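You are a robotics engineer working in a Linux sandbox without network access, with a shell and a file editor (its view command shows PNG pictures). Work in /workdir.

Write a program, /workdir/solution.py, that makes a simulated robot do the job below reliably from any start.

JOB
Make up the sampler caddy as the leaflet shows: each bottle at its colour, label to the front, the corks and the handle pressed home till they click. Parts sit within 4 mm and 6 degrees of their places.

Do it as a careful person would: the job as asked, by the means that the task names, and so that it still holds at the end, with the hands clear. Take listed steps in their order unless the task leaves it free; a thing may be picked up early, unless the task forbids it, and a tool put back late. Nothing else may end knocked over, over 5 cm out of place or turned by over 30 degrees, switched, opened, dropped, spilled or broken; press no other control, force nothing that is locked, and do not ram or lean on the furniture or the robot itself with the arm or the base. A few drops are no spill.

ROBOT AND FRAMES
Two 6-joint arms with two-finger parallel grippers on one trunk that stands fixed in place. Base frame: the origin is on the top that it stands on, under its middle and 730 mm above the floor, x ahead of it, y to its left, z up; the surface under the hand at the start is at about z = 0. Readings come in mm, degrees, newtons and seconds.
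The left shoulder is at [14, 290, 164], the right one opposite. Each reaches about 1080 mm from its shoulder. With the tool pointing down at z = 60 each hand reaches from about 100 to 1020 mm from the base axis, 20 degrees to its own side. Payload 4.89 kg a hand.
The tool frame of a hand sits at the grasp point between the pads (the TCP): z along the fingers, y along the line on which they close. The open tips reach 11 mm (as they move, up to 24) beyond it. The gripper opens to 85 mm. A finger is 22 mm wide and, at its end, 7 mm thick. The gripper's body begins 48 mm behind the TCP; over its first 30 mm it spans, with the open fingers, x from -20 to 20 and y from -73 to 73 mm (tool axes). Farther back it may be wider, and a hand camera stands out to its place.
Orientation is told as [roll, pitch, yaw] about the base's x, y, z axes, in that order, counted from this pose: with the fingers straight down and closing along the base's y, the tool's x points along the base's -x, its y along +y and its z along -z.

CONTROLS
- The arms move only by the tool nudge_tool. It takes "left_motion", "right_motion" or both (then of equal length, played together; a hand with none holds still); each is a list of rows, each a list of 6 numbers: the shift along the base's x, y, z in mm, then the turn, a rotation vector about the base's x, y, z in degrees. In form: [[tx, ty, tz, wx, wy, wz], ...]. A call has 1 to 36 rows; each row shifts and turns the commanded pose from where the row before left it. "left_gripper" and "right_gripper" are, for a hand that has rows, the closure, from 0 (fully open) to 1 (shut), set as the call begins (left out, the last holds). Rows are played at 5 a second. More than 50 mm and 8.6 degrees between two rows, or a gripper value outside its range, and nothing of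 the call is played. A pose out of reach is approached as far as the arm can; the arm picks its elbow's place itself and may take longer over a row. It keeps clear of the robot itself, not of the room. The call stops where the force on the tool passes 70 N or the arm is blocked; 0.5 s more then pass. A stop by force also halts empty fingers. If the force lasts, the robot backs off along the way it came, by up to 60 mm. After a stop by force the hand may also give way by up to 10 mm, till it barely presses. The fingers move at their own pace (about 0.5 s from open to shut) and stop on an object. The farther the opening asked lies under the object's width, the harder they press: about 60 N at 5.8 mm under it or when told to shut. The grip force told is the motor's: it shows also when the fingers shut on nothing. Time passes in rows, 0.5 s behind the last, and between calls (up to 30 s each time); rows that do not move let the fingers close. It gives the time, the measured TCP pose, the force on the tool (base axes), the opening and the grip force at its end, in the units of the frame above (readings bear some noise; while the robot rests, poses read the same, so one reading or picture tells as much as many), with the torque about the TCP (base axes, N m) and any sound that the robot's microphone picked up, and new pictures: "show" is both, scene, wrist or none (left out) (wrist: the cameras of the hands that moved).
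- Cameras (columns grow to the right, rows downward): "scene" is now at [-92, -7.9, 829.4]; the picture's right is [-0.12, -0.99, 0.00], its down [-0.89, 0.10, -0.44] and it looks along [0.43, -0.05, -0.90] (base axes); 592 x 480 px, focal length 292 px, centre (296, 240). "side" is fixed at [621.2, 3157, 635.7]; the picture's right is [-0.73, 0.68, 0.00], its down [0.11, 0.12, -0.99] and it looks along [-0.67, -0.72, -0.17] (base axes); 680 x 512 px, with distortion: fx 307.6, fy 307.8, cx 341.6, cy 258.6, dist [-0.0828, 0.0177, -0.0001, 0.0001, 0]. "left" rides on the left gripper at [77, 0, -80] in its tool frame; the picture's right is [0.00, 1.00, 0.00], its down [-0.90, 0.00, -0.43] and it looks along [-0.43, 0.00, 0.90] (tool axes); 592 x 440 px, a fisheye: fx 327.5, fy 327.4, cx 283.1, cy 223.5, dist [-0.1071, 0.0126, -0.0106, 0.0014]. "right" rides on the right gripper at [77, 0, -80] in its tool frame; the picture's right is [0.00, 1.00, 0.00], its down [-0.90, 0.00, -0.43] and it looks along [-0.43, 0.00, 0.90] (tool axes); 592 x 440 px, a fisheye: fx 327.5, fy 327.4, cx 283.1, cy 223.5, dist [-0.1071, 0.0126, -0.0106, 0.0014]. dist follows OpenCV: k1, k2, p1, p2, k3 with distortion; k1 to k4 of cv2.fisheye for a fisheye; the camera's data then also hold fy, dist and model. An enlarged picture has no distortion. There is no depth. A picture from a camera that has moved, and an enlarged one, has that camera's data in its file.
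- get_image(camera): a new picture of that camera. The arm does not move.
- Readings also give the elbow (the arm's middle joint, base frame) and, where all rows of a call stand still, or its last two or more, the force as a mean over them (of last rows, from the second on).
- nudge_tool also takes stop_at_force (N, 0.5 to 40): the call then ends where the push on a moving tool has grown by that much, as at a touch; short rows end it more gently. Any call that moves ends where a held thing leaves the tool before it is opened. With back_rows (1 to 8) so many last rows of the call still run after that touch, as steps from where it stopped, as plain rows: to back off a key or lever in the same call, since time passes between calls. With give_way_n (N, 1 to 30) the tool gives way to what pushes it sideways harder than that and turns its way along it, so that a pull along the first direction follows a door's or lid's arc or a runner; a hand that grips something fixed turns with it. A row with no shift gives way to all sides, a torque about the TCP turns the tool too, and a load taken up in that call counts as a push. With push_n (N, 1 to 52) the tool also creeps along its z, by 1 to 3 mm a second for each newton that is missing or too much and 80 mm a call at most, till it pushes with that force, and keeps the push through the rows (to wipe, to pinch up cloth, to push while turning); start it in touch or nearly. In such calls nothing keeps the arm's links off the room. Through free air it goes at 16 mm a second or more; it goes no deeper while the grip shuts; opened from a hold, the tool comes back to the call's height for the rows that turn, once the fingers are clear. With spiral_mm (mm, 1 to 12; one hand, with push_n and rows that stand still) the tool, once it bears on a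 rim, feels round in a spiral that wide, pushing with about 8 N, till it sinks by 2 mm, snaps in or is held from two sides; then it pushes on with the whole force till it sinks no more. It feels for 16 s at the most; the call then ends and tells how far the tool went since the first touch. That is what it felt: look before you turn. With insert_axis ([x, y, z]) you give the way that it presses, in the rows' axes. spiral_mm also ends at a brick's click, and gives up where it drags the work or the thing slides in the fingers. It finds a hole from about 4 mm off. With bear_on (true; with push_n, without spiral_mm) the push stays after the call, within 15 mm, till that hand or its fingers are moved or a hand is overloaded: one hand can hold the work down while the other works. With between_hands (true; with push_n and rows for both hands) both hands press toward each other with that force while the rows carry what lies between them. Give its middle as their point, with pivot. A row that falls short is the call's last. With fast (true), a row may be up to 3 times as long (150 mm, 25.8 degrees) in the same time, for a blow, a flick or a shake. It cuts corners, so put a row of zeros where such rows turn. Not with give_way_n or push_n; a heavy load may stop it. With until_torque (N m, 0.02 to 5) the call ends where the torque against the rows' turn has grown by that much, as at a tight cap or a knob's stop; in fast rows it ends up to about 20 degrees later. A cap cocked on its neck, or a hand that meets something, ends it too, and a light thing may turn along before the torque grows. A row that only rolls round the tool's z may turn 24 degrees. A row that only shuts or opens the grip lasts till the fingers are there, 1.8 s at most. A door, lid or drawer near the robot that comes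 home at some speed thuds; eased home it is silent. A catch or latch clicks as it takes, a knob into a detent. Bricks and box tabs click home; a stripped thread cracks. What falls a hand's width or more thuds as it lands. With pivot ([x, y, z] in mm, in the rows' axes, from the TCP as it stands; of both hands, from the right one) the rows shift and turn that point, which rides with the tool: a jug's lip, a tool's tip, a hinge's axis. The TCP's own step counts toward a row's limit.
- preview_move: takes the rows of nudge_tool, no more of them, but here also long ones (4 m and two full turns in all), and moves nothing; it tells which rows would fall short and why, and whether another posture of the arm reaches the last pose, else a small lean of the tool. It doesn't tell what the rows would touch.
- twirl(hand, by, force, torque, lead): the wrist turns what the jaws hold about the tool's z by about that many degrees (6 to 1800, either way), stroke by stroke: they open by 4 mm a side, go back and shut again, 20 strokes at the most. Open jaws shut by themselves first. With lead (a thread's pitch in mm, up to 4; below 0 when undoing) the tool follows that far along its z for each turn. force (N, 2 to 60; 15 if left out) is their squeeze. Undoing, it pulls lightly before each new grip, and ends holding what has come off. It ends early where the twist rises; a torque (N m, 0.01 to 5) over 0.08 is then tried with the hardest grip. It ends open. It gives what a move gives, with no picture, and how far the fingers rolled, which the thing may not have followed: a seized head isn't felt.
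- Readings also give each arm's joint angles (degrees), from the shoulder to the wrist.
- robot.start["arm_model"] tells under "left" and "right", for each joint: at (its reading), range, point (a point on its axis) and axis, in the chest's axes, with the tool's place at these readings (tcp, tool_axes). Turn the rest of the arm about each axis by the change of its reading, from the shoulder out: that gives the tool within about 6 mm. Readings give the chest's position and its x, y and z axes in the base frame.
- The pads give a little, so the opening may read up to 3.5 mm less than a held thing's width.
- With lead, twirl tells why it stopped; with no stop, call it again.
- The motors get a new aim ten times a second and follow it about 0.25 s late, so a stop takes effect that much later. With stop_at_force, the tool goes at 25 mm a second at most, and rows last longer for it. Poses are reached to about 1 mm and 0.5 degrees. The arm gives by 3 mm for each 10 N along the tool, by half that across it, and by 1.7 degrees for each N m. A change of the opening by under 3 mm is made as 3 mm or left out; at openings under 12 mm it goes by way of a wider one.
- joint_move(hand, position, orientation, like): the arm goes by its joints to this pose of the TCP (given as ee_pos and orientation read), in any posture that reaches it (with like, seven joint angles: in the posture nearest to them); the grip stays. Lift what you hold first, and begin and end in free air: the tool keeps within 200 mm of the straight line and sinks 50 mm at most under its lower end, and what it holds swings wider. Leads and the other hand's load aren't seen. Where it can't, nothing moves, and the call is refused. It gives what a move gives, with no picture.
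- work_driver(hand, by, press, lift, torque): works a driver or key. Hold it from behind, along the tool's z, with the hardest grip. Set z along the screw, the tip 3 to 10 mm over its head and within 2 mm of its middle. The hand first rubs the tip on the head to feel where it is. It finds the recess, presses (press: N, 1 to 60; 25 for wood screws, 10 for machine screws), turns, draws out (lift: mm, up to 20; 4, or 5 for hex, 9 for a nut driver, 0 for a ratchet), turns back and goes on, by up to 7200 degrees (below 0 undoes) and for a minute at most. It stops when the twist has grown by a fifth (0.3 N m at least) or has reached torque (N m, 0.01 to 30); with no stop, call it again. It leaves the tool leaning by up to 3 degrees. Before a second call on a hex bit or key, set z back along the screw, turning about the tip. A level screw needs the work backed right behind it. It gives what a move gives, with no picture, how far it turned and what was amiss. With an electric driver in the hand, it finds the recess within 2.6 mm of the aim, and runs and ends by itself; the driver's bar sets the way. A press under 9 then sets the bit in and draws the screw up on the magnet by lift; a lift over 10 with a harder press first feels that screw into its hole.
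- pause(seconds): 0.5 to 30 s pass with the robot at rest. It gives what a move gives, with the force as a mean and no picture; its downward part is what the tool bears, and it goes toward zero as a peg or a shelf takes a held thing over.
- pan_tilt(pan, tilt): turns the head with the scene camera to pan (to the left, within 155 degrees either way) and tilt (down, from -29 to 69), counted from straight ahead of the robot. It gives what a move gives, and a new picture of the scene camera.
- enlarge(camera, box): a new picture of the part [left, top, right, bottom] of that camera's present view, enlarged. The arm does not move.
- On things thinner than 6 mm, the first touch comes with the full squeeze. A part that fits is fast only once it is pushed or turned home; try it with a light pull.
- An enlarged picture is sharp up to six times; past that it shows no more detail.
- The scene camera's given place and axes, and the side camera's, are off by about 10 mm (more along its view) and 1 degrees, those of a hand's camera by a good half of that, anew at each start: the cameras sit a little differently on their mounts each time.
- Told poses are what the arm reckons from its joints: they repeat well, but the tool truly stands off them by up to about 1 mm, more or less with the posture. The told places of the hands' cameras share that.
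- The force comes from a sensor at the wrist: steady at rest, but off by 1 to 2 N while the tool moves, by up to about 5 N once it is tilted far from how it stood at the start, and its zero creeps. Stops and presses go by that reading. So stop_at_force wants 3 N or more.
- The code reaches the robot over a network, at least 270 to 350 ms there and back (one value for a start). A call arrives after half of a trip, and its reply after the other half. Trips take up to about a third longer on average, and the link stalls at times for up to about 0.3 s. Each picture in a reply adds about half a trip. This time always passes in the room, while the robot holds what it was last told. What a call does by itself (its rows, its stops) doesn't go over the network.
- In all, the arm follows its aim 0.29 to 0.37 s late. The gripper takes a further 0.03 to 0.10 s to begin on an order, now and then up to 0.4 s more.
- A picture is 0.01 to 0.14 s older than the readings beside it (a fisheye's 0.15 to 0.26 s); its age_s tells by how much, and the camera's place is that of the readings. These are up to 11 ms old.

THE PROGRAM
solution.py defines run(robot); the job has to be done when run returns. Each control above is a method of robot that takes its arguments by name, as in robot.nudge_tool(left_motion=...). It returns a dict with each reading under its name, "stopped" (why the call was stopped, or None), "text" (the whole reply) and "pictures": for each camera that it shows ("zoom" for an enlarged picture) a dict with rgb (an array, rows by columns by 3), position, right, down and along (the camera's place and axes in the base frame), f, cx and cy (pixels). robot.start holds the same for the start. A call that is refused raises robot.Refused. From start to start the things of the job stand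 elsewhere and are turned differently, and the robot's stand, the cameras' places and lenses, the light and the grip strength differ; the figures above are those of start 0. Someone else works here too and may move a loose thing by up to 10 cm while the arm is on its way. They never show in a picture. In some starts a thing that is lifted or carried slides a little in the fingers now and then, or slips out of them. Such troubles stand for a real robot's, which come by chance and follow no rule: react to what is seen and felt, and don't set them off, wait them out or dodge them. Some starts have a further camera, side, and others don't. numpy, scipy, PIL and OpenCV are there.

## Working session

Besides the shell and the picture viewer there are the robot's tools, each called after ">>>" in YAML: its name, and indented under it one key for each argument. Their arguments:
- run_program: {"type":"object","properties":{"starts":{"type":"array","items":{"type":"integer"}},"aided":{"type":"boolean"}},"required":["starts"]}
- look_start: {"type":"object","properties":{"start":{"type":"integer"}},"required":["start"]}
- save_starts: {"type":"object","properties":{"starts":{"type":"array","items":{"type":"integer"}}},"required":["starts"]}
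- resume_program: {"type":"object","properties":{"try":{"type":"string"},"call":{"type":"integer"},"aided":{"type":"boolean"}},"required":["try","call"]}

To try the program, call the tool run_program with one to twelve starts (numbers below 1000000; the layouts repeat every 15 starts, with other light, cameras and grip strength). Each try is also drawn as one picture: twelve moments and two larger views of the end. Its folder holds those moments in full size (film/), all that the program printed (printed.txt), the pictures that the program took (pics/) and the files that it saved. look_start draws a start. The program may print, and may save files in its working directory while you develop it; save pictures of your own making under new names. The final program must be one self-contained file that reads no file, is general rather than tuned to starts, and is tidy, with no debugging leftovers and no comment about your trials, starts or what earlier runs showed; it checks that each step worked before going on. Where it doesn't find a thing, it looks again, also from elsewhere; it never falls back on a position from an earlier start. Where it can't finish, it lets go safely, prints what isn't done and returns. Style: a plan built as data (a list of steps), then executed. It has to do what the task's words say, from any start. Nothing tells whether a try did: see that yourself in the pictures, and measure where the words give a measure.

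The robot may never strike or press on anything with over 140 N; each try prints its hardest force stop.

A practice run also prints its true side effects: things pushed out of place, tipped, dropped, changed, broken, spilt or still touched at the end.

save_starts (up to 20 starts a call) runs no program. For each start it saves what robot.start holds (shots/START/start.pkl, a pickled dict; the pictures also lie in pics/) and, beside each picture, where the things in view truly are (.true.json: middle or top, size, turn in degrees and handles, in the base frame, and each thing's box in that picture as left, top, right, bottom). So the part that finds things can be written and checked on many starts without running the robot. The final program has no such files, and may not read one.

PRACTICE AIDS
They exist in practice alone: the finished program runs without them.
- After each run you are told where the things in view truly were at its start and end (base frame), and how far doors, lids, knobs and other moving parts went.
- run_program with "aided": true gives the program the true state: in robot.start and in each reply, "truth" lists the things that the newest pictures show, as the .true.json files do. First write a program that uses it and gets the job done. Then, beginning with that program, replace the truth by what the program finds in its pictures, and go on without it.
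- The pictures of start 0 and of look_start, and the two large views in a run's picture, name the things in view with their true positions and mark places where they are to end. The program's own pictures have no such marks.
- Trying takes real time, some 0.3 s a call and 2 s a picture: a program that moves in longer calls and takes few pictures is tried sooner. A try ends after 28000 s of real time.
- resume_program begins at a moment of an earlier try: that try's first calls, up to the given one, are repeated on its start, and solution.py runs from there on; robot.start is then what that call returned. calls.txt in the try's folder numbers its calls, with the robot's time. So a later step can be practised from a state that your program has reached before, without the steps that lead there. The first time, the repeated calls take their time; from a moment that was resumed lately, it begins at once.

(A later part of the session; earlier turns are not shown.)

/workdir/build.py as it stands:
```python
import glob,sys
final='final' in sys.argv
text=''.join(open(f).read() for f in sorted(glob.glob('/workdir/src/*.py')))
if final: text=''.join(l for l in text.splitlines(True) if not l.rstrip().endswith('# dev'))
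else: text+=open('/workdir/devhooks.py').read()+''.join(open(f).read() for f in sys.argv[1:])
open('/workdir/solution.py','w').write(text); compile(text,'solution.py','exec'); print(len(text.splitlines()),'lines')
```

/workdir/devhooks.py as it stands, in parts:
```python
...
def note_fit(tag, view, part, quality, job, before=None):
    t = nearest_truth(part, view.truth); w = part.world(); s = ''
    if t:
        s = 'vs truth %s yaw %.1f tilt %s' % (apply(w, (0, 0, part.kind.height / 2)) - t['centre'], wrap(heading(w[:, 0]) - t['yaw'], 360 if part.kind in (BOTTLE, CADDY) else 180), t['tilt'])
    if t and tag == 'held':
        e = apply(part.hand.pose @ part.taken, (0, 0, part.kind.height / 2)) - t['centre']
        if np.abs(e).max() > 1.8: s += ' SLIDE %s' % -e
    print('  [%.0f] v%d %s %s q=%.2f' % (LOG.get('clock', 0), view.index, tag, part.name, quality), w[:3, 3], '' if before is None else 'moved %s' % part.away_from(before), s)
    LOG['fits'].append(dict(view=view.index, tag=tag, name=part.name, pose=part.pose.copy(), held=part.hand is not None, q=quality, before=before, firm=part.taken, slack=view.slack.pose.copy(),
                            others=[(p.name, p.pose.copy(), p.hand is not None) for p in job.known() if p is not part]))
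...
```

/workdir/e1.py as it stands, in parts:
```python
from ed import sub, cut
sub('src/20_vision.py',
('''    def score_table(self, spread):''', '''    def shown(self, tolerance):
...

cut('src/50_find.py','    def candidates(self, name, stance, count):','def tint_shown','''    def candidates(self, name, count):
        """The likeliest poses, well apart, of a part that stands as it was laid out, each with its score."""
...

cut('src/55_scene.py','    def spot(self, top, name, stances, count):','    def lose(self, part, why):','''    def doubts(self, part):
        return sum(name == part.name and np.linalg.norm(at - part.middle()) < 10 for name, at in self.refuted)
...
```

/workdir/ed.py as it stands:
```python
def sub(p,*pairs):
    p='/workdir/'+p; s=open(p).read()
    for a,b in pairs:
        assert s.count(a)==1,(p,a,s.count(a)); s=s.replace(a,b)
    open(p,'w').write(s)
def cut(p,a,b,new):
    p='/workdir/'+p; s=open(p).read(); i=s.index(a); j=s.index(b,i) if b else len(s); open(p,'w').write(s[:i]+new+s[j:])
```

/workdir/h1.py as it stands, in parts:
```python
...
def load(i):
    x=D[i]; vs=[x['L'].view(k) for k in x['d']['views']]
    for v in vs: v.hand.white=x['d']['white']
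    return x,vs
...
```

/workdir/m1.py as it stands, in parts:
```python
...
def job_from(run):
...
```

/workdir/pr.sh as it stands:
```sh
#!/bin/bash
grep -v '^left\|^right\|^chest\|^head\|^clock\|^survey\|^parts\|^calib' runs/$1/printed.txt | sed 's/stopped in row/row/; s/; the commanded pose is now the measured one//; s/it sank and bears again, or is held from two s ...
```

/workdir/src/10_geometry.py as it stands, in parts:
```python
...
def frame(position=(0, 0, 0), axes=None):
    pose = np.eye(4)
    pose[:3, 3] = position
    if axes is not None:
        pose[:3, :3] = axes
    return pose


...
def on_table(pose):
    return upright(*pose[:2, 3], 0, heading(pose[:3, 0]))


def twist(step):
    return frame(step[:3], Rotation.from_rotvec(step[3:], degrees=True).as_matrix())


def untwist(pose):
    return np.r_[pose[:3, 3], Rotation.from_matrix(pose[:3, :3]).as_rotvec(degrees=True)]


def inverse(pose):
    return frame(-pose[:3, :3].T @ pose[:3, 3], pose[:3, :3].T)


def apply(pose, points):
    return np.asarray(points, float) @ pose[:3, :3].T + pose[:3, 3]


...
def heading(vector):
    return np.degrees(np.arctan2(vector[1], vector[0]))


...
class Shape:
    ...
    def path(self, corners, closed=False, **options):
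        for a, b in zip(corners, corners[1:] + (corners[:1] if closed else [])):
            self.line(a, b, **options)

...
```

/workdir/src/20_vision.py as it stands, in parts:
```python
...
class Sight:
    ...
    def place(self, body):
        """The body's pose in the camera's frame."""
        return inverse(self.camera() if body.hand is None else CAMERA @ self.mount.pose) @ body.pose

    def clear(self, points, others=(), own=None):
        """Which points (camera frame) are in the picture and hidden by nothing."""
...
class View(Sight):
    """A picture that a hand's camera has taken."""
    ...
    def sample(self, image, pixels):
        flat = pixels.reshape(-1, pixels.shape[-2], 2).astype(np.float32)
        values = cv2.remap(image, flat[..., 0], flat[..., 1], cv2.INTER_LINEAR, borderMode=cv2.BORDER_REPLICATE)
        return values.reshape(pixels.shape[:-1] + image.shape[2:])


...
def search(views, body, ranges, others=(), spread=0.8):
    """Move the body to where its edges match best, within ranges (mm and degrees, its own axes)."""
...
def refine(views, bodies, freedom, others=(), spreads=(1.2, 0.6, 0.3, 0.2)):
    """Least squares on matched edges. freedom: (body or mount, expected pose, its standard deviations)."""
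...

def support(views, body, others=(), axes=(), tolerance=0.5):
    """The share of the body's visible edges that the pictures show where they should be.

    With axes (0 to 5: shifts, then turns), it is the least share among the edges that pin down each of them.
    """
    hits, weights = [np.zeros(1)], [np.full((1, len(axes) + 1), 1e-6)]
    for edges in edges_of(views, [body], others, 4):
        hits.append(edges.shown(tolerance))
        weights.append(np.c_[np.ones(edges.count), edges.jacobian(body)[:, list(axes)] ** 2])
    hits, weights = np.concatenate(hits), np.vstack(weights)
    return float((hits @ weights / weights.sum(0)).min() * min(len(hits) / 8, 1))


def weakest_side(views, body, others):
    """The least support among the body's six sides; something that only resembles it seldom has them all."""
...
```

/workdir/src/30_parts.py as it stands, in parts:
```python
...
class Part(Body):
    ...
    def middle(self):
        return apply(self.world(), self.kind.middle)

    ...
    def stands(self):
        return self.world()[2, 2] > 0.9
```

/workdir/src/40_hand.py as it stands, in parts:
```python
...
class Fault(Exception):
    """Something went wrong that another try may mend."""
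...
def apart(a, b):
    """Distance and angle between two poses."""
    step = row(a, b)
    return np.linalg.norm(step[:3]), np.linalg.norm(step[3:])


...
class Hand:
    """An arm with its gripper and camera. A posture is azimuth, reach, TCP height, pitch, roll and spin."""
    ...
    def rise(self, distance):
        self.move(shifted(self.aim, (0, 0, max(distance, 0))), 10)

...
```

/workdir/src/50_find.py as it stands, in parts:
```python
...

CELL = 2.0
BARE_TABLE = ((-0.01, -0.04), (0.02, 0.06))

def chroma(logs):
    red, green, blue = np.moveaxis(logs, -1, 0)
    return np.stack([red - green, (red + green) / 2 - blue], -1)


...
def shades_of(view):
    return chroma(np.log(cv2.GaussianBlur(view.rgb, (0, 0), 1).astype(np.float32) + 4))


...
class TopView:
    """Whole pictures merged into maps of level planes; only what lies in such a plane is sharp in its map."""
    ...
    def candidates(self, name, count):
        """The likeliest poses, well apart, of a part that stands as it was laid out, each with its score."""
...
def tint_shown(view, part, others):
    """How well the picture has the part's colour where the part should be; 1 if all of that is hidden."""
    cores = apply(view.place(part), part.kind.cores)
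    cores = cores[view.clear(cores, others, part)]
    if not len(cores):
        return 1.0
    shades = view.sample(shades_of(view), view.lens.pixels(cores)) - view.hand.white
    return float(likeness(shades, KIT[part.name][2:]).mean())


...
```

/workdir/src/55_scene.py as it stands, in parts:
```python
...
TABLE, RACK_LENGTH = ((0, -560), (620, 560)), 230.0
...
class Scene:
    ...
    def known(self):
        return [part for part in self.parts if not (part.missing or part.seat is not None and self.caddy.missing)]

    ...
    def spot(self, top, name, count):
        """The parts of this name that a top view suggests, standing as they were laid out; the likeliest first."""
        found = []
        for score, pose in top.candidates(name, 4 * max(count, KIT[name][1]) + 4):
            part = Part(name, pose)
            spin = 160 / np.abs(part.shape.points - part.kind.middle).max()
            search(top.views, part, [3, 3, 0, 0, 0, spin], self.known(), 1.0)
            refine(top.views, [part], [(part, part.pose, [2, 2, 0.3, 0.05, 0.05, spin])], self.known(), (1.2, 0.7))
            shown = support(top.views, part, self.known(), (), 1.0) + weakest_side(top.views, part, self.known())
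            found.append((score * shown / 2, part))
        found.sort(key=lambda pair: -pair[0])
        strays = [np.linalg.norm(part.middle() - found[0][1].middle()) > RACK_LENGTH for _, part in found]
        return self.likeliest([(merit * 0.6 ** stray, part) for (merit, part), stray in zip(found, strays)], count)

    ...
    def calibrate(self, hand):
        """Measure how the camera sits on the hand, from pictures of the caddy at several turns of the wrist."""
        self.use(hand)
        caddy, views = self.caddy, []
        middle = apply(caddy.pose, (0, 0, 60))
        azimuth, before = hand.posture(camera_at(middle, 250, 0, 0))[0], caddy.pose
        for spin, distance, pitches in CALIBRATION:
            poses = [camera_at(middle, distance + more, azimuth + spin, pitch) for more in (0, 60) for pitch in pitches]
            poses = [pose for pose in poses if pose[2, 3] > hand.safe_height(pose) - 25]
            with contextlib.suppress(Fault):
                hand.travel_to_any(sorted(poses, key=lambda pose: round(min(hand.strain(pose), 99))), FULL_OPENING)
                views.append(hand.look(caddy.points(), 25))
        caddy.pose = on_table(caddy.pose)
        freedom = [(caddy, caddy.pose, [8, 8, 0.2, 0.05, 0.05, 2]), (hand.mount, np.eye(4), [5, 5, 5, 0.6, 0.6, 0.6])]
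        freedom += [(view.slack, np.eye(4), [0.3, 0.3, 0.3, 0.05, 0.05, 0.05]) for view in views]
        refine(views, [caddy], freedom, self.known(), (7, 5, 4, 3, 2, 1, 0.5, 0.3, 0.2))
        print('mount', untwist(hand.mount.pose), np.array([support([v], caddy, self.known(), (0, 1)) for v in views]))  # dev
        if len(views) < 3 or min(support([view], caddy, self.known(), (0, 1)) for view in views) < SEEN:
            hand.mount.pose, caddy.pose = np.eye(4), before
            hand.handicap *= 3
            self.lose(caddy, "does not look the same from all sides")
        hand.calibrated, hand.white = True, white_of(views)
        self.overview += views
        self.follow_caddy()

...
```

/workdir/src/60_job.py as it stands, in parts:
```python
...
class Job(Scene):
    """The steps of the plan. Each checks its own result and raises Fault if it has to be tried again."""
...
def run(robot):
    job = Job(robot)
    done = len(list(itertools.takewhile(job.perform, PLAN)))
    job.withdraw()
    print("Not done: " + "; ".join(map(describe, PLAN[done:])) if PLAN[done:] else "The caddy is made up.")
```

```bash
cd /workdir && python3 - <<'EOF'
from ed import *
sub('src/50_find.py',
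('''    return chroma(np.log(cv2.GaussianBlur(view.rgb, (0, 0), 1).astype(np.float32) + 4))
''','''    """The picture's colours apart from their brightness; a burnt-out channel is brighter than it reads."""
    levels = cv2.GaussianBlur(view.rgb, (0, 0), 1).astype(np.float32)
    return chroma(np.log(levels + 4 + 4 * np.maximum(levels - BURNT_OUT, 0)))
'''),
('CELL = 2.0\n','CELL, BURNT_OUT = 2.0, 250\n'),
('''should be; 1 if all of that is hidden."""
    cores = apply(view.place(part), part.kind.cores)
    cores = cores[view.clear(cores, others, part)]
    if not len(cores):
        return 1.0
    shades = view.sample(shades_of(view), view.lens.pixels(cores)) - view.hand.white
''','''should be; 1 if it tells nothing of that."""
    cores = apply(view.place(part), part.kind.cores)
    pixels = view.lens.pixels(cores)
    pixels = pixels[view.clear(cores, others, part) & (view.sample(view.rgb, pixels).max(1) < BURNT_OUT)]
    if not len(pixels):
        return 1.0
    shades = view.sample(shades_of(view), pixels) - view.hand.white
'''))
EOF
cat > un.py <<'EOF'
# views of an unaided try, rebuilt from its pictures
from dev import *
import json
def cam_of(d): return frame(d['position'],Rotation.from_matrix(np.column_stack([d['right'],d['down'],d['along']])).as_matrix())
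def unaided(run,side='left'):
    s=int(run.split('start')[1])
    class R: start=pickle.load(open(f'shots/{s}/start.pkl','rb')); Refused=KeyError
    j=Job(R); h=j.hand=j.hands[side!='left']; told=inverse(h.pose)@cam_of(R.start['pictures'][side])
    def view(f,opening=85):
        d=json.load(open(f[:-4]+'.json')); d['rgb']=cv2.imread(f)[...,::-1].copy(); h.pose=cam_of(d)@inverse(told); h.opening=opening; return View(d,h)
    return j,view,[f for f in sorted(glob.glob(f'runs/{run}/pics/*.png')) if '000_' not in f]
if __name__=='__main__':
    j,view,F=unaided('021_start104'); h=j.hand
    for o in (0,11):
        h.mount.pose=np.eye(4); j.parts=[]
        ov=[view(f) for f in F[o:o+7]]; caddy,=j.spot(TopView(ov,*TABLE),'caddy',1); views=[view(f) for f in F[o+7:o+11]]
        caddy.pose=on_table(caddy.pose); print(caddy.pose[:2,3],heading(caddy.pose[:,0]))
        freedom = [(caddy, caddy.pose, [8, 8, 0.2, 0.05, 0.05, 2]), (h.mount, np.eye(4), [5, 5, 5, 0.6, 0.6, 0.6])]
        freedom += [(v.slack, np.eye(4), [0.3, 0.3, 0.3, 0.05, 0.05, 0.05]) for v in views]
        for sp in (7, 5, 4, 3, 2, 1, 0.5, 0.3, 0.2):
            refine(views,[caddy],freedom,[],(sp,)); print(sp,caddy.pose[:2,3],untwist(h.mount.pose),np.array([support([v], caddy, [], (0, 1)) for v in views]))
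EOF
python3 un.py
```

```text
   spot caddy 0.109 [343.61 -89.98  54.88] [ 1.   -1.12] 
[343.55 -90.  ] 16.15527686207808
7 [341.92 -88.29] [-1.01  4.35  5.    1.72 -0.28  5.37] [0.07 0.53 0.03 0.1 ]
5 [342.3  -87.45] [ 0.26  4.56  5.4   1.79 -0.79  8.26] [0.26 0.44 0.18 0.09]
4 [341.19 -87.87] [ 1.91  3.34  7.17  1.34 -1.33  9.65] [0.42 0.5  0.29 0.06]
3 [340.39 -88.04] [ 1.7   2.72  7.61  1.14 -1.4   9.43] [0.43 0.55 0.34 0.75]
2 [340.35 -88.05] [ 0.3   2.45  7.27  1.1  -1.03  7.77] [0.33 0.61 0.31 0.89]
1 [340.26 -87.96] [-2.71  1.33  7.13  0.84 -0.29  4.47] [0.16 0.85 0.2  0.76]
0.5 [334.77 -88.65] [-2.33 -3.72  3.79  0.44 -0.69  1.82] [0.83 0.84 0.15 0.85]
0.3 [334.64 -88.72] [-2.26 -4.36  3.97  0.24 -0.83  0.8 ] [0.92 0.93 0.14 0.92]
0.2 [334.53 -88.37] [-2.84 -4.28  4.11  0.23 -0.79  0.63] [0.92 0.94 0.2  0.92]
   spot caddy 0.079 [339.73 -85.66  56.07] [1.   0.07] 
[339.71 -85.65] 19.761715730558134
7 [336.71 -86.79] [-2.36 -2.72  1.11  0.55 -0.66 -0.64] [0.03 0.27 0.5  0.18]
5 [335.5  -86.98] [-1.93 -2.02  1.72  0.81 -0.86  0.34] [0.93 0.91 0.79 0.19]
4 [334.55 -87.76] [-3.91 -3.15  3.9   0.43 -0.67 -0.04] [0.92 0.91 0.81 0.84]
3 [334.55 -87.8 ] [-4.42 -3.63  4.2   0.31 -0.56 -0.27] [0.93 0.91 0.79 0.89]
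2 [334.55 -87.81] [-4.44 -3.67  4.24  0.3  -0.55 -0.26] [0.93 0.91 0.81 0.89]
1 [334.54 -87.83] [-4.45 -3.57  4.18  0.32 -0.55 -0.3 ] [0.93 0.91 0.81 0.89]
0.5 [334.53 -87.82] [-4.21 -3.41  4.09  0.36 -0.6  -0.25] [0.93 0.91 0.79 0.89]
0.3 [334.54 -87.82] [-4.21 -3.44  4.08  0.35 -0.6  -0.23] [0.93 0.91 0.79 0.9 ]
0.2 [334.55 -87.82] [-4.2  -3.44  4.07  0.35 -0.61 -0.22] [0.93 0.91 0.79 0.89]
```

```bash
cd /workdir && python3 - <<'EOF'
from ed import *
cut('src/55_scene.py','        caddy.pose = on_table(caddy.pose)\n        freedom = [(caddy',"        print('mount'",
'''        caddy.pose = on_table(caddy.pose)
        for view in views:
            align(view, caddy, self.known())
        freedom = [(caddy, caddy.pose, [8, 8, 0.2, 0.05, 0.05, 3]), (hand.mount, np.eye(4), [5, 5, 5, 0.6, 0.6, 0.6])]
        freedom += [(view.slack, np.eye(4), [0.3, 0.3, 0.3, 0.05, 0.05, 0.05]) for view in views]
        refine(views, [caddy], freedom, self.known(), (1.5, 1.5, 1, 0.5, 0.3, 0.2))
''')
sub('src/20_vision.py',('''def support(''','''def align(view, body, others):
    """Set the slack of a view by a camera that is not yet measured, so that the picture fits the body's pose."""
    expected, camera = body.pose, view.camera()
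    search([view], body, [20, 20, 14, 1, 1, 6], others, 2)
    search([view], body, [6, 6, 6, 1, 1, 2], others, 1)
    refine([view], [body], [(body, body.pose, [3, 3, 3, 1, 1, 1])], others, (2, 1, 0.5))
    view.slack.pose, body.pose = inverse(camera) @ expected @ inverse(body.pose) @ camera, expected


def support('''))
EOF
cat > n3.py <<'EOF'
from m1 import *
from un import unaided
import builtins,time
P=builtins.print; builtins.print=lambda *a:None
def cal(j,ov,views,mount,tag,ref):
    mount.pose=np.eye(4); j.parts=[]; got=[]; orig=j.likeliest
    j.likeliest=lambda found,count:(got.extend(found),orig(found,count))[1]
    caddy,=j.spot(TopView(ov,*TABLE),'caddy',1); caddy.pose=p0=on_table(caddy.pose)
    ms=sorted([m for m,p in got if np.linalg.norm(p.middle()-caddy.middle())>40])
    t=time.time()
    for v in views: align(v,caddy,[])
    freedom = [(caddy, caddy.pose, [8, 8, 0.2, 0.05, 0.05, 3]), (mount, np.eye(4), [5, 5, 5, 0.6, 0.6, 0.6])]
    freedom += [(v.slack, np.eye(4), [0.3, 0.3, 0.3, 0.05, 0.05, 0.05]) for v in views]
    refine(views,[caddy],freedom,[],(1.5, 1.5, 1, 0.5, 0.3, 0.2))
    P(tag,'%.2f %.2f'%(max(m for m,_ in got),max(ms,default=0)),np.round(apart(p0,caddy.pose)),untwist(mount.pose)-ref,'%.2f'%min(support([v], caddy, [], (0, 1)) for v in views),flush=True)
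j,view,F=unaided('021_start104'); cal(j,[view(f) for f in F[:7]],[view(f) for f in F[7:11]],j.hand.mount,104,0)
for d in sorted(glob.glob('runs/01[68]_*')+glob.glob('runs/020_*')):
    j=job_from(os.path.basename(d)); cal(j,j.overview[:-4],j.overview[-4:],j.mount,d[5:],untwist(j.mount.pose))
EOF
time python3 n3.py
```

```text
104 0.11 0.00 [9. 1.] [-3.96 -3.92  4.25  0.26 -0.68  0.06] 0.88
016_start16 0.30 0.02 [2. 0.] [-0.01 -0.02  0.   -0.    0.   -0.01] 0.76
016_start18 0.08 0.00 [8. 0.] [-0.01  0.    0.    0.    0.    0.01] 0.87
016_start23 0.08 0.02 [6. 0.] [ 0.01  0.01  0.    0.   -0.   -0.01] 0.86
016_start29 0.14 0.02 [6. 1.] [-0.28  0.03 -0.01  0.01  0.07 -0.15] 0.82
016_start57 0.10 0.01 [1. 1.] [ 0.01 -0.06  0.01 -0.02 -0.   -0.01] 0.81
016_start58 0.12 0.02 [7. 1.] [ 0.    0.03 -0.    0.01 -0.   -0.01] 0.92
016_start62 0.07 0.01 [11.  0.] [ 0.   -0.04  0.01 -0.01 -0.    0.01] 0.78
016_start64 0.19 0.00 [5. 0.] [-0.01  0.01 -0.    0.    0.   -0.  ] 0.75
016_start66 0.22 0.00 [2. 0.] [ 0.01 -0.02 -0.01 -0.   -0.    0.03] 0.87
016_start67 0.11 0.00 [9. 1.] [-0.03 -0.06  0.03 -0.01  0.01  0.03] 0.81
018_start70 0.11 0.00 [11.  0.] [-0.01 -0.01  0.   -0.    0.   -0.01] 0.85
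018_start71 0.11 0.00 [1. 0.] [ 0.03  0.02 -0.    0.   -0.01  0.  ] 0.74
018_start72 0.35 0.03 [3. 0.] [-0.03 -0.02  0.   -0.    0.01 -0.01] 0.89
018_start73 0.10 0.03 [5. 1.] [-0.01  0.   -0.    0.    0.   -0.  ] 0.86
018_start74 0.06 0.00 [5. 2.] [-0.02  0.01 -0.    0.    0.   -0.  ] 0.87
018_start75 0.11 0.02 [4. 0.] [ 0.   -0.   -0.01 -0.    0.    0.  ] 0.80
018_start76 0.10 0.02 [3. 2.] [-0.   -0.02 -0.   -0.    0.    0.  ] 0.77
018_start77 0.08 0.01 [9. 0.] [ 0.02 -0.01  0.   -0.   -0.    0.  ] 0.89
018_start78 0.09 0.00 [8. 1.] [-0.02 -0.    0.   -0.    0.    0.01] 0.76
018_start80 0.05 0.00 [5. 5.] [-0.13 -0.02  0.   -0.    0.03 -0.08] 0.84
018_start81 0.28 0.02 [2. 0.] [ 0.02 -0.01 -0.   -0.   -0.    0.02] 0.84
018_start84 0.06 0.00 [3. 2.] [ 0.12 -0.02  0.   -0.   -0.03  0.07] 0.82
020_start72 0.35 0.03 [3. 0.] [ 0.03  0.03 -0.    0.01 -0.01  0.01] 0.90
020_start73 0.10 0.03 [9. 0.] [ 0.    0.01 -0.01  0.   -0.   -0.  ] 0.88
020_start84 0.06 0.00 [3. 0.] [-0.01 -0.01  0.01 -0.    0.   -0.  ] 0.80
020_start90 0.19 0.00 [1. 0.] [-0.03  0.02 -0.01  0.    0.01 -0.01] 0.67
020_start91 0.12 0.02 [8. 0.] [ 0.01  0.01  0.    0.   -0.   -0.01] 0.89
020_start92 0.31 0.01 [1. 0.] [ 0.    0.01 -0.    0.   -0.   -0.01] 0.82
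020_start93 0.12 0.00 [6. 0.] [ 0.   -0.   -0.   -0.   -0.    0.01] 0.88
020_start94 0.05 0.00 [5. 4.] [ 0.05  0.01 -0.    0.   -0.01  0.03] 0.89
020_start95 0.13 0.00 [2. 1.] [-0.02  0.    0.    0.    0.    0.01] 0.87
020_start96 0.16 0.02 [4. 1.] [ 0.01  0.    0.    0.   -0.   -0.  ] 0.89
020_start97 0.29 0.03 [2. 0.] [-0.03 -0.   -0.   -0.    0.01 -0.01] 0.83
020_start98 0.10 0.00 [8. 0.] [-0.03  0.    0.    0.    0.01 -0.01] 0.86
real	1m59.102s
user	3m26.557s
sys	0m4.430s
```

```bash
cd /workdir && python3 - <<'EOF'
from ed import *
sub('src/55_scene.py',
('''        found = []
        for score, pose in top.candidates(''','''        found, known, tolerance = [], self.known(), 1 if self.hand.calibrated else 3.5
        for score, pose in top.candidates('''),
('''            search(top.views, part, [3, 3, 0, 0, 0, spin], self.known(), 1.0)
            refine(top.views, [part], [(part, part.pose, [2, 2, 0.3, 0.05, 0.05, spin])], self.known(), (1.2, 0.7))
            shown = support(top.views, part, self.known(), (), 1.0) + weakest_side(top.views, part, self.known())
''','''            search(top.views, part, [3, 3, 0, 0, 0, spin], known, 1.0)
            refine(top.views, [part], [(part, part.pose, [2, 2, 0.3, 0.05, 0.05, spin])], known, (1.2, 0.7))
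            shown = support(top.views, part, known, (), tolerance) + weakest_side(top.views, part, known)
'''))
EOF
python3 n3.py | cut -c1-34 | paste - - -; sed -i 's/    j.caddy=Part(.caddy.,f\[.pose.\]); /    j.hands[0].calibrated=True; j.caddy=Part("caddy",f["pose"]); /' m1.py; grep -h "held thing left" runs/01[2368]*/full.txt runs/020*/full.txt runs/01[23]*/printed.txt 2>/dev/null | grep '^ *\[' | sed 's/stopped in//; s/(left hand).*//; s/  */ /g' | cut -c1-170
```

```text
104 0.15 0.00 [9. 1.] [-3.96 -3.92	016_start16 0.37 0.04 [2. 0.] [-0.	016_start18 0.13 0.00 [8. 0.] [-0.
016_start23 0.13 0.03 [6. 0.] [ 0.	016_start29 0.19 0.03 [6. 1.] [-0.	016_start57 0.15 0.03 [1. 1.] [ 0.
016_start58 0.18 0.03 [7. 1.] [ 0.	016_start62 0.11 0.02 [11.  0.] [ 	016_start64 0.24 0.00 [5. 0.] [-0.
016_start66 0.30 0.00 [2. 0.] [ 0.	016_start67 0.15 0.00 [9. 1.] [-0.	018_start70 0.13 0.00 [11.  0.] [-
018_start71 0.18 0.00 [1. 0.] [ 0.	018_start72 0.40 0.04 [3. 0.] [-0.	018_start73 0.13 0.04 [5. 1.] [-0.
018_start74 0.09 0.00 [5. 2.] [-0.	018_start75 0.16 0.03 [4. 0.] [ 0.	018_start76 0.17 0.03 [3. 2.] [-0.
018_start77 0.12 0.02 [9. 0.] [ 0.	018_start78 0.13 0.00 [8. 1.] [-0.	018_start80 0.08 0.00 [5. 5.] [-0.
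018_start81 0.35 0.03 [2. 0.] [ 0.	018_start84 0.10 0.00 [3. 2.] [ 0.	020_start72 0.40 0.04 [3. 0.] [ 0.
020_start73 0.13 0.05 [9. 0.] [ 0.	020_start84 0.10 0.00 [3. 0.] [-0.	020_start90 0.23 0.00 [1. 0.] [-0.
020_start91 0.19 0.03 [8. 0.] [ 0.	020_start92 0.35 0.02 [1. 0.] [ 0.	020_start93 0.17 0.00 [6. 0.] [ 0.
020_start94 0.09 0.00 [5. 4.] [ 0.	020_start95 0.20 0.00 [2. 1.] [-0.	020_start96 0.24 0.03 [4. 1.] [ 0.
020_start97 0.36 0.04 [2. 0.] [-0.	020_start98 0.14 0.00 [8. 0.] [-0.	
 [108] left at [ 230.5 -379.6 168.2] off [ 63.82 250.37 72.04 0.17 0.12 153.96] f [0.4 0.7 0.6] w 0.0 row 8 
 [349] left at [ 259.5 -311.1 242.5] off [ 88.77 256.05 -0.55 0.24 0.02 104.8 ] f [0.7 0. 0.3] w 0.0 row 20 
 [172] left at [ 309.1 -327.2 218.2] off [ 81.62 323.56 22.21 0.12 0.11 83.48] f [-0.3 0.3 -0.6] w 0.0 row 9 
 [1195] left at [161. 1.8 189. ] off [136.62 8.77 46.15 -89.51 -1.52 0.92] f [-1.1 0.8 2.6] w 0.0 row 9 
 [210] left at [ 318.7 -318.8 241.4] off [ 69.28 302.9 -0.17 -0.06 -0.16 70.79] f [-0.3 -0.1 -0.5] w 0.0 row 13 
 [257] left at [299.1 223.1 244.5] off [ 95.84 -252.24 60.89 0.08 0.77 -106.03] f [0. 0.9 0.4] w 0.0 row 8 
 [520] left at [275.4 183.2 120.7] off [ 74.64 -329.29 90.13 0.07 0.31 -21.27] f [-0.2 0.6 0.2] w 0.0 row 7 
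 [224] left at [365.4 390.3 297.6] off [ -6.28 -399.81 9.2 0.42 0.03 -35.37] f [-0.4 -0.3 -0.5] w 10.3 row 10 
 [231] left at [353.7 338.6 233.9] off [ 3.49 -424.34 73.89 -0.04 0.35 -62.7 ] f [ 0.3 0.5 -0.4] w 0.0 row 8 
 [184] left at [ 288.2 -236.6 203. ] off [114.47 172.96 38.61 -0.01 0.1 37.3 ] f [-0.4 0.1 -0.4] w 0.0 row 9 
```

```bash
cd /workdir && cat > x_fumble2.py <<'EOF'

# practice only: let go of some parts on their way to exercise the recovery
DROPS = dict(divider=0, bottle=0, cork=1, yoke=1, handle=1)
_pick = Job.pick; _play = Hand.play
def pick(self, part, seats):
    goal = _pick(self, part, seats)
    if not hasattr(self, 'rng'):
        self.rng = np.random.default_rng(int(abs(self.caddy.pose[0, 3]) * 1000)); self.fumbled = []
    key = part.name.split()[-1]
    if part.stands() and self.fumbled.count(key) < DROPS[key] and self.rng.random() < (1 if key in ('yoke', 'handle') else 0.6):
        self.fumbled.append(key); part.hand.fumble = int(self.rng.integers(4, 13))
    return goal
def play(self, poses, opening=None, **options):
    n = self.__dict__.pop('fumble', 0)
    if not n: return _play(self, poses, opening, **options)
    n = min(n, len(poses) - 3)
    _play(self, poses[:n]); _play(self, poses[n:n + 3], self.load.width + 6)
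    print('FUMBLE', self.load.name, n, self.pose[:3, 3])
    self.rise(30)
    raise Fault('fumbled')
Job.pick = pick; Hand.play = play
_run2 = run
def run(robot):
    import builtins; P = builtins.print; lines = []
    builtins.print = lambda *a: lines.append(' '.join(map(str, a)))
    try: _run2(robot)
    finally:
        builtins.print = P; open('full.txt', 'w').write('\n'.join(lines)); P(lines[-1][:100])
EOF
python3 build.py x_fumble2.py && python3 -c "import solution"
```

```text
2004 lines
```

>>> run_program:
  starts: [120,121,123,125,127,132]
  aided: true

```text
start 120: the program ran to its end; ended at 1154 s after 503 calls; force stops 0; side effects: none; picture: runs/023_start120/film.png
truly, at the start (base frame, mm): sampler caddy middle [359.0, -108.0, 56.0], turned -66.0 degrees; caddy divider middle [246.0, -324.0, 37.0], turned -93.0 degrees; caddy divider middle [243.0, -384.0, 37.0], turned -93.0 degrees; caddy divider middle [240.0, -444.0, 37.0], turned -93.0 degrees; lemon sampler bottle middle [350.0, 147.0, 76.0], turned -91.0 degrees; melon sampler bottle middle [357.0, 289.0, 76.0], turned -99.0 degrees; pistachio sampler bottle middle [346.0, 75.0, 76.0], turned -87.0 degrees; aniseed sampler bottle middle [353.0, 218.0, 76.0], turned -95.0 degrees; neck yoke middle [326.0, -388.0, 19.0], turned -93.0 degrees; wood topped cork middle [245.0, 154.0, 23.0], turned -93.0 degrees; wood topped cork middle [252.0, 290.0, 23.0], turned -93.0 degrees; wood topped cork middle [241.0, 86.0, 23.0], turned -93.0 degrees; wood topped cork middle [248.0, 222.0, 23.0], turned -93.0 degrees; caddy handle middle [408.0, -392.0, 61.0], turned -93.0 degrees; sampler leaflet middle [581.0, -79.0, 133.0], turned -92.0 degrees; lemon print tea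 towel middle [573.0, 284.0, 18.0], its own corners [[666.0, 299.0, 1.0], [541.0, 397.0, 1.0], [508.0, 147.0, 1.0], [712.0, 265.0, 1.0]], 31% lying open
truly, at the end (base frame, mm): sampler caddy middle [362.0, -107.0, 56.0], turned -66.0 degrees; caddy divider middle [381.0, -151.0, 37.0], turned -66.0 degrees; lemon sampler bottle middle [333.0, -43.0, 76.0], turned -66.0 degrees; melon sampler bottle middle [352.0, -85.0, 76.0], turned -66.0 degrees; pistachio sampler bottle middle [372.0, -130.0, 76.0], turned -67.0 degrees; aniseed sampler bottle middle [390.0, -172.0, 76.0], turned -66.0 degrees; neck yoke middle [362.0, -108.0, 115.0], turned -67.0 degrees; wood topped cork middle [353.0, -85.0, 143.0], turned -107.0 degrees; wood topped cork middle [333.0, -43.0, 143.0], turned -174.0 degrees; wood topped cork middle [390.0, -172.0, 143.0], turned -99.0 degrees; wood topped cork middle [372.0, -130.0, 143.0], turned -135.0 degrees; caddy handle middle [362.0, -107.0, 151.0], turned -66.0 degrees
The caddy is made up.

start 121: the program ran to its end; ended at 901 s after 415 calls; force stops 0; side effects: none; picture: runs/023_start121/film.png
truly, at the start (base frame, mm): sampler caddy middle [375.0, -27.0, 56.0], turned -50.0 degrees; caddy divider middle [290.0, -236.0, 37.0], turned -87.0 degrees; caddy divider middle [293.0, -296.0, 37.0], turned -87.0 degrees; caddy divider middle [296.0, -356.0, 37.0], turned -87.0 degrees; lemon sampler bottle middle [344.0, 241.0, 76.0], turned -92.0 degrees; melon sampler bottle middle [366.0, 391.0, 76.0], turned -15.0 degrees; pistachio sampler bottle middle [339.0, 170.0, 76.0], turned -88.0 degrees; aniseed sampler bottle middle [349.0, 312.0, 76.0], turned -96.0 degrees; neck yoke middle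 [375.0, -292.0, 19.0], turned -87.0 degrees; wood topped cork middle [239.0, 249.0, 23.0], turned -94.0 degrees; wood topped cork middle [248.0, 385.0, 23.0], turned -94.0 degrees; wood topped cork middle [235.0, 181.0, 23.0], turned -94.0 degrees; wood topped cork middle [244.0, 317.0, 23.0], turned -94.0 degrees; caddy handle middle [457.0, -288.0, 61.0], turned -87.0 degrees; lemon print tea towel middle [554.0, 402.0, 18.0], its own corners [[645.0, 426.0, 1.0], [511.0, 511.0, 1.0], [503.0, 259.0, 1.0], [694.0, 397.0, 1.0]], 31% lying open; sampler leaflet middle [616.0, -32.0, 133.0], turned -88.0 degrees
truly, at the end (base frame, mm): sampler caddy middle [375.0, -27.0, 56.0], turned -50.0 degrees; lemon sampler bottle middle [331.0, 27.0, 76.0], turned -51.0 degrees; melon sampler bottle middle [360.0, -9.0, 76.0], turned -50.0 degrees; pistachio sampler bottle middle [391.0, -46.0, 76.0], turned -50.0 degrees; aniseed sampler bottle middle [420.0, -81.0, 76.0], turned -51.0 degrees; neck yoke middle [375.0, -28.0, 115.0], turned -50.0 degrees; wood topped cork middle [360.0, -9.0, 143.0], turned -126.0 degrees; wood topped cork middle [331.0, 27.0, 143.0], turned -154.0 degrees; wood topped cork middle [391.0, -46.0, 143.0], turned -112.0 degrees; wood topped cork middle [420.0, -81.0, 143.0], turned -109.0 degrees; caddy handle middle [375.0, -27.0, 151.0], turned -51.0 degrees
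The caddy is made up.

start 123: the program ran to its end; ended at 941 s after 422 calls; force stops 0; side effects: none; picture: runs/023_start123/film.png
truly, at the start (base frame, mm): sampler caddy middle [360.0, -32.0, 56.0], turned -95.0 degrees; caddy divider middle [311.0, -291.0, 37.0], turned -76.0 degrees; caddy divider middle [326.0, -349.0, 37.0], turned -76.0 degrees; caddy divider middle [341.0, -407.0, 37.0], turned -76.0 degrees; lemon sampler bottle middle [276.0, 207.0, 76.0], turned -80.0 degrees; melon sampler bottle middle [257.0, 349.0, 76.0], turned -88.0 degrees; pistachio sampler bottle middle [285.0, 137.0, 76.0], turned -76.0 degrees; aniseed sampler bottle middle [266.0, 278.0, 76.0], turned -84.0 degrees; neck yoke middle [406.0, -328.0, 19.0], turned -76.0 degrees; wood topped cork middle [172.0, 195.0, 23.0], turned -82.0 degrees; wood topped cork middle [153.0, 330.0, 23.0], turned -82.0 degrees; wood topped cork middle [181.0, 128.0, 23.0], turned -82.0 degrees; wood topped cork middle [162.0, 262.0, 23.0], turned -82.0 degrees; caddy handle middle [486.0, -308.0, 61.0], turned -76.0 degrees; sampler leaflet middle [594.0, -43.0, 133.0], turned -74.0 degrees; lemon print tea towel middle [445.0, 387.0, 18.0], its own corners [[529.0, 428.0, 1.0], [381.0, 486.0, 1.0], [423.0, 237.0, 1.0], [583.0, 409.0, 1.0]], 31% lying open
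truly, at the end (base frame, mm): sampler caddy middle [360.0, -32.0, 56.0], turned -95.0 degrees; caddy divider middle [364.0, 15.0, 37.0], turned -95.0 degrees; lemon sampler bottle middle [367.0, 38.0, 76.0], turned -95.0 degrees; melon sampler bottle middle [363.0, -8.0, 76.0], turned -95.0 degrees; pistachio sampler bottle middle [359.0, -56.0, 76.0], turned -95.0 degrees; aniseed sampler bottle middle [354.0, -101.0, 76.0], turned -95.0 degrees; neck yoke middle [360.0, -32.0, 115.0], turned -95.0 degrees; wood topped cork middle [363.0, -8.0, 143.0], turned -61.0 degrees; wood topped cork middle [354.0, -101.0, 143.0], turned -118.0 degrees; wood topped cork middle [367.0, 38.0, 143.0], turned -80.0 degrees; wood topped cork middle [359.0, -56.0, 143.0], turned -96.0 degrees; caddy handle middle [360.0, -32.0, 151.0], turned -94.0 degrees
The caddy is made up.

start 125: the program ran to its end; ended at 950 s after 414 calls; force stops 0; side effects: none; picture: runs/023_start125/film.png
truly, at the start (base frame, mm): sampler caddy middle [338.0, -62.0, 56.0], turned -22.0 degrees; caddy divider middle [213.0, -220.0, 37.0], turned -102.0 degrees; caddy divider middle [201.0, -279.0, 37.0], turned -102.0 degrees; caddy divider middle [189.0, -338.0, 37.0], turned -102.0 degrees; lemon sampler bottle middle [374.0, 243.0, 76.0], turned -32.0 degrees; melon sampler bottle middle [432.0, 375.0, 76.0], turned -115.0 degrees; pistachio sampler bottle middle [360.0, 173.0, 76.0], turned -103.0 degrees; aniseed sampler bottle middle [408.0, 308.0, 76.0], turned -111.0 degrees; neck yoke middle [282.0, -296.0, 19.0], turned -102.0 degrees; wood topped cork middle [285.0, 277.0, 23.0], turned -109.0 degrees; wood topped cork middle [331.0, 406.0, 23.0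], turned -109.0 degrees; wood topped cork middle [263.0, 213.0, 23.0], turned -109.0 degrees; wood topped cork middle [308.0, 341.0, 23.0], turned -109.0 degrees; caddy handle middle [363.0, -312.0, 61.0], turned -102.0 degrees; sampler leaflet middle [560.0, -165.0, 133.0], turned -103.0 degrees; lemon print tea towel middle [630.0, 331.0, 18.0], its own corners [[724.0, 332.0, 1.0], [615.0, 448.0, 1.0], [544.0, 205.0, 1.0], [763.0, 291.0, 1.0]], 31% lying open
truly, at the end (base frame, mm): sampler caddy middle [339.0, -63.0, 56.0], turned -24.0 degrees; lemon sampler bottle middle [275.0, -35.0, 76.0], turned -24.0 degrees; melon sampler bottle middle [318.0, -54.0, 76.0], turned -24.0 degrees; pistachio sampler bottle middle [362.0, -72.0, 76.0], turned -24.0 degrees; aniseed sampler bottle middle [403.0, -92.0, 76.0], turned -24.0 degrees; neck yoke middle [340.0, -64.0, 115.0], turned -24.0 degrees; wood topped cork middle [362.0, -72.0, 143.0], turned -133.0 degrees; wood topped cork middle [403.0, -92.0, 143.0], turned 174.0 degrees; wood topped cork middle [275.0, -35.0, 143.0], turned -162.0 degrees; wood topped cork middle [318.0, -54.0, 143.0], turned -163.0 degrees; caddy handle middle [339.0, -63.0, 151.0], turned -24.0 degrees
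The caddy is made up.

start 127: the program ran to its end; ended at 2823 s after 1119 calls; force stops 0; side effects: none; picture: runs/023_start127/film.png
truly, at the start (base frame, mm): sampler caddy middle [302.0, -22.0, 56.0], turned 13.0 degrees; caddy divider middle [209.0, -307.0, 37.0], turned -89.0 degrees; caddy divider middle [211.0, -367.0, 37.0], turned -89.0 degrees; caddy divider middle [212.0, -427.0, 37.0], turned -89.0 degrees; lemon sampler bottle middle [262.0, 189.0, 76.0], turned 60.0 degrees; melon sampler bottle middle [289.0, 335.0, 76.0], turned -101.0 degrees; pistachio sampler bottle middle [269.0, 121.0, 76.0], turned -89.0 degrees; aniseed sampler bottle middle [283.0, 264.0, 76.0], turned -97.0 degrees; neck yoke middle [294.0, -365.0, 19.0], turned -89.0 degrees; wood topped cork middle [172.0, 204.0, 23.0], turned -95.0 degrees; wood topped cork middle [184.0, 339.0, 23.0], turned -95.0 degrees; wood topped cork middle [165.0, 136.0, 23.0], turned -95.0 degrees; wood topped cork middle [178.0, 272.0, 23.0], turned -95.0 degrees; caddy handle middle [376.0, -364.0, 61.0], turned -89.0 degrees; sampler leaflet middle [542.0, -61.0, 133.0], turned -90.0 degrees; lemon print tea towel middle [493.0, 323.0, 18.0], its own corners [[584.0, 344.0, 1.0], [452.0, 434.0, 1.0], [437.0, 181.0, 1.0], [632.0, 314.0, 1.0]], 31% lying open
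truly, at the end (base frame, mm): sampler caddy middle [302.0, -21.0, 56.0], turned 12.0 degrees; caddy divider middle [302.0, -21.0, 37.0], turned 13.0 degrees; caddy divider middle [255.0, -31.0, 37.0], turned 12.0 degrees; caddy divider middle [347.0, -11.0, 37.0], turned 12.0 degrees; lemon sampler bottle middle [233.0, -36.0, 76.0], turned 11.0 degrees; melon sampler bottle middle [280.0, -26.0, 76.0], turned 13.0 degrees; pistachio sampler bottle middle [324.0, -16.0, 76.0], turned 13.0 degrees; aniseed sampler bottle middle [369.0, -5.0, 76.0], turned 13.0 degrees; neck yoke middle [302.0, -21.0, 115.0], turned 12.0 degrees; wood topped cork middle [233.0, -36.0, 143.0], turned -58.0 degrees; wood topped cork middle [369.0, -5.0, 143.0], turned 147.0 degrees; wood topped cork middle [280.0, -26.0, 143.0], turned -109.0 degrees; wood topped cork middle [324.0, -16.0, 143.0], turned -34.0 degrees; caddy handle middle [422.0, -353.0, 29.0], turned -75.0 degrees
Not done: fit the handle at 0 mm; press the handle at 0 mm

start 132: the program ran to its end; ended at 951 s after 426 calls; force stops 0; side effects: none; picture: runs/023_start132/film.png
truly, at the start (base frame, mm): sampler caddy middle [345.0, -12.0, 56.0], turned -6.0 degrees; caddy divider middle [292.0, -206.0, 37.0], turned -77.0 degrees; caddy divider middle [305.0, -265.0, 37.0], turned -77.0 degrees; caddy divider middle [318.0, -323.0, 37.0], turned -77.0 degrees; lemon sampler bottle middle [303.0, 291.0, 76.0], turned -82.0 degrees; melon sampler bottle middle [288.0, 433.0, 76.0], turned -90.0 degrees; pistachio sampler bottle middle [310.0, 220.0, 76.0], turned -78.0 degrees; aniseed sampler bottle middle [295.0, 362.0, 76.0], turned -86.0 degrees; neck yoke middle [386.0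, -247.0, 19.0], turned -77.0 degrees; wood topped cork middle [198.0, 282.0, 23.0], turned -84.0 degrees; wood topped cork middle [184.0, 417.0, 23.0], turned -84.0 degrees; wood topped cork middle [205.0, 215.0, 23.0], turned -84.0 degrees; wood topped cork middle [191.0, 350.0, 23.0], turned -84.0 degrees; caddy handle middle [466.0, -229.0, 61.0], turned -77.0 degrees; lemon print tea towel middle [480.0, 451.0, 18.0], its own corners [[567.0, 487.0, 1.0], [423.0, 554.0, 1.0], [448.0, 303.0, 1.0], [619.0, 464.0, 1.0]], 31% lying open; bottle board middle [254.0, 322.0, 12.0], turned -84.0 degrees
truly, at the end (base frame, mm): sampler caddy middle [346.0, -13.0, 56.0], turned -5.0 degrees; melon sampler bottle middle [323.0, -12.0, 76.0], turned -5.0 degrees; neck yoke middle [346.0, -13.0, 115.0], turned -5.0 degrees; wood topped cork middle [275.0, -7.0, 143.0], turned -59.0 degrees; wood topped cork middle [370.0, -14.0, 143.0], turned -76.0 degrees; wood topped cork middle [323.0, -12.0, 143.0], turned -80.0 degrees; wood topped cork middle [416.0, -19.0, 143.0], turned -32.0 degrees; caddy handle middle [346.0, -13.0, 151.0], turned 175.0 degrees
The caddy is made up.
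```

```bash
cd /workdir && for d in runs/023_*; do echo == $d; grep 'FUMBLE\|inspect\|^fit\|^press\|set down' $d/full.txt | grep -v fumbled | sed 's/  */ /g; s/vs truth/vt/' | cut -c1-130 | head -24; done
```

```text
== runs/023_start120
FUMBLE yoke 8 [ 326.6 -386.6 196.3]
 [480] v53 inspect yoke q=0.65 [ 326.52 -387.85 16.21] vt [0.52 0.16 0.11] yaw 0.2 tilt 0
 [517] v56 inspect yoke q=0.52 [ 326.6 -387.46 16.29] vt [0.6 0.55 0.19] yaw 0.2 tilt 0
 [535] v59 inspect yoke q=0.15 [ 329.13 -340.85 16.34] vt [ 3.12 47.15 0.24] yaw 0.2 tilt 0
 [557] v62 inspect yoke q=0.46 [ 326.75 -387.63 16.32] vt [0.75 0.37 0.22] yaw 0.2 tilt 0
 [620] v72 inspect yoke q=0.46 [ 326.6 -387.66 16.37] vt [0.6 0.35 0.27] yaw 0.2 tilt 0
 [664] v75 inspect yoke q=0.51 [ 326.91 -387.2 16.15] vt [0.91 0.8 0.05] yaw 0.2 tilt 0
 [686] v78 inspect yoke q=0.53 [ 326.71 -387.58 16.36] vt [0.71 0.42 0.26] yaw 0.2 tilt 0
 [703] v81 inspect yoke q=0.13 [ 324.66 -434.83 16.17] vt [ -1.35 -46.82 0.07] yaw 0.2 tilt 0
FUMBLE cork 9 [254.3 288. 212.9]
 [823] v94 inspect cork q=0.88 [251.68 289.83 9.81] vt [-0.26 0.72 0.31] yaw 81.3 tilt 0
FUMBLE handle 4 [ 408.8 -389.2 208.2]
 [1099] v119 inspect handle q=0.83 [ 408.61 -392.41 8.77] vt [ 0.62 -0.32 0.02] yaw -0.2 tilt 0
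== runs/023_start121
FUMBLE yoke 6 [ 374.2 -290.6 181.1]
 [457] v52 inspect yoke q=0.71 [ 374.06 -288.44 16.22] vt [0.06 0.55 0.12] yaw 0.2 tilt 0
FUMBLE cork 4 [240.9 247.3 141.4]
 [624] v69 inspect cork q=0.96 [237.8 249.36 9.79] vt [-1.14 0.27 0.29] yaw -44.2 tilt 0
FUMBLE handle 11 [ 447.3 -250. 278.1]
 [848] v90 inspect handle q=0.88 [ 457.3 -286.77 8.81] vt [0.32 0.15 0.06] yaw -0.3 tilt 0
== runs/023_start123
FUMBLE yoke 10 [ 405.9 -316.6 195.5]
 [476] v53 inspect yoke q=0.71 [ 405.68 -328.73 16.76] vt [-0.3 -0.72 0.66] yaw 0.0 tilt 0
FUMBLE cork 12 [225.7 137.2 213. ]
 [650] v70 inspect cork q=0.95 [171.53 195.47 9.48] vt [ 0.54 0.36 -0.03] yaw -64.5 tilt 0
FUMBLE handle 7 [ 478.8 -300. 276. ]
 [883] v91 inspect handle q=0.88 [ 486.11 -309.09 9.1 ] vt [ 0.05 -0.04 0.35] yaw 0.2 tilt 0
== runs/023_start125
FUMBLE yoke 12 [ 282.1 -268.4 194.6]
 [494] v53 inspect yoke q=0.70 [ 282.24 -300.04 16.06] vt [ 0.25 -0.04 -0.04] yaw -0.5 tilt 0
FUMBLE cork 9 [262. 214.3 212.3]
 [614] v66 inspect cork q=0.96 [262.69 214.27 9.4 ] vt [-0.33 0.19 -0.1 ] yaw 0.7 tilt 0
FUMBLE handle 7 [ 362.2 -312.4 275.7]
 [896] v91 inspect handle q=0.80 [ 363.02 -312.03 8.45] vt [ 1.03 -0.06 -0.3 ] yaw 0.3 tilt 0
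== runs/023_start127
FUMBLE yoke 9 [ 293.4 -366. 195.3]
 [536] v55 inspect yoke q=0.69 [ 293.9 -371.81 16.66] vt [0.9 0.19 0.56] yaw -0.2 tilt 0
FUMBLE handle 11 [ 374.6 -342.3 278.8]
 [877] v84 inspect handle q=0.48 [ 371.55 -370.12 45.9 ] vt [-0.87 -1.07 -3.16] yaw 0.8 tilt 118
 [894] v87 inspect handle q=0.44 [ 371.75 -370.68 44.75] vt [-0.47 -1.51 -3.71] yaw 0.8 tilt 118
 [912] v90 inspect handle q=0.33 [ 379.82 -374.46 60.03] vt [ 3.96 -6.48 3.55] yaw 0.7 tilt 118
 [1003] v100 inspect handle q=0.24 [ 389.71 -376.1 67.83] vt [ 8.53 -5.4 5.39] yaw 2.6 tilt 118
 [1021] v103 inspect handle q=0.20 [ 390.71 -366.71 74.61] vt [7.76 0.51 8.82] yaw 0.7 tilt 118
 [1038] v106 inspect handle q=0.53 [ 375.91 -368.68 54.81] vt [ 1.2 -0.32 0.53] yaw 0.8 tilt 118
fit the handle at 0 mm: the handle has to be set down and taken afresh
 set down handle [ 375.88 -369.24 54.79] [np.float64(0.0)]
 [1141] v117 inspect handle q=0.11 [ 468.82 -341.04 104.62] vt [41.94 12.01 22.86] yaw 0.4 tilt 118
 [1159] v120 inspect handle q=0.76 [ 376.5 -367.87 55.73] vt [0.61 0.09 0.9 ] yaw 0.4 tilt 118
fit the handle at 0 mm: the handle has to be set down and taken afresh
 set down handle [ 377.11 -368.02 55.78] [np.float64(0.0)]
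 [1262] v131 inspect handle q=0.57 [ 374.17 -368.07 49.8 ] vt [-0.14 -0.58 -1.66] yaw 0.4 tilt 118
 [1278] v134 inspect handle q=0.25 [ 367.49 -369.88 31.77] vt [-3.41 -1.72 -9.09] yaw 0.1 tilt 118
 [1340] v144 inspect handle q=0.14 [ 452.31 -309.61 5.83] vt [34.08 43.74 28.04] yaw -1.4 tilt 118
 [1387] v147 inspect handle q=0.15 [291.64 -13.33 62.11] vt [-114.43 337.73 82.38] yaw -84.1 tilt 118
 [1407] v150 inspect handle q=0.31 [ 361.49 -364.27 4.82] vt [ -7.79 1.28 -20.22] yaw -3.0 tilt 118
 [1425] v153 inspect handle q=0.63 [ 376.82 -367. 55.69] vt [ 1.02 -0.18 0.95] yaw 0.3 tilt 118
fit the handle at 0 mm: the handle has to be set down and taken afresh
 set down handle [ 376.9 -367.62 55.67] [np.float64(0.0)]
 [1530] v164 inspect handle q=0.79 [ 376.52 -366.68 54.4 ] vt [ 1.09 -0.08 0.22] yaw -0.2 tilt 118
== runs/023_start132
FUMBLE yoke 12 [ 368.9 -211.3 195.2]
 [490] v52 inspect yoke q=0.92 [ 386.29 -251.71 16.17] vt [ 0.29 -0.71 0.07] yaw 0.4 tilt 0
FUMBLE cork 4 [208.2 213.1 142.1]
 [666] v69 inspect cork q=0.97 [204.84 215.39 9.56] vt [-0.16 0.31 0.06] yaw -72.7 tilt 0
FUMBLE handle 11 [ 457.1 -207.8 277.5]
 [897] v90 inspect handle q=0.89 [ 465.28 -229.68 8.5 ] vt [ 0.3 -0.64 -0.25] yaw -0.1 tilt 0
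```

```bash
cd /workdir; sed -i 's/^DROPS = .*/DROPS = dict(divider=3, bottle=2, cork=0, yoke=0, handle=0)\ndel PLAN[10:]/; s/integers(4, 13)/integers(5, 17)/' x_fumble2.py && python3 - <<'EOF'
from ed import *
sub('x_fumble2.py',("_play(self, poses[:n]); _play(self, poses[n:n + 3], self.load.width + 6)",
"k = twist(np.random.default_rng(n).normal(0, 1, 6) * [0, 0, 0, 2, 5, 0]); _play(self, poses[:n - 1] + [poses[n - 1] @ k]); _play(self, [p @ k for p in poses[n:n + 3]], self.load.width + 6)"))
EOF
python3 build.py x_fumble2.py
```

```text
2005 lines
```

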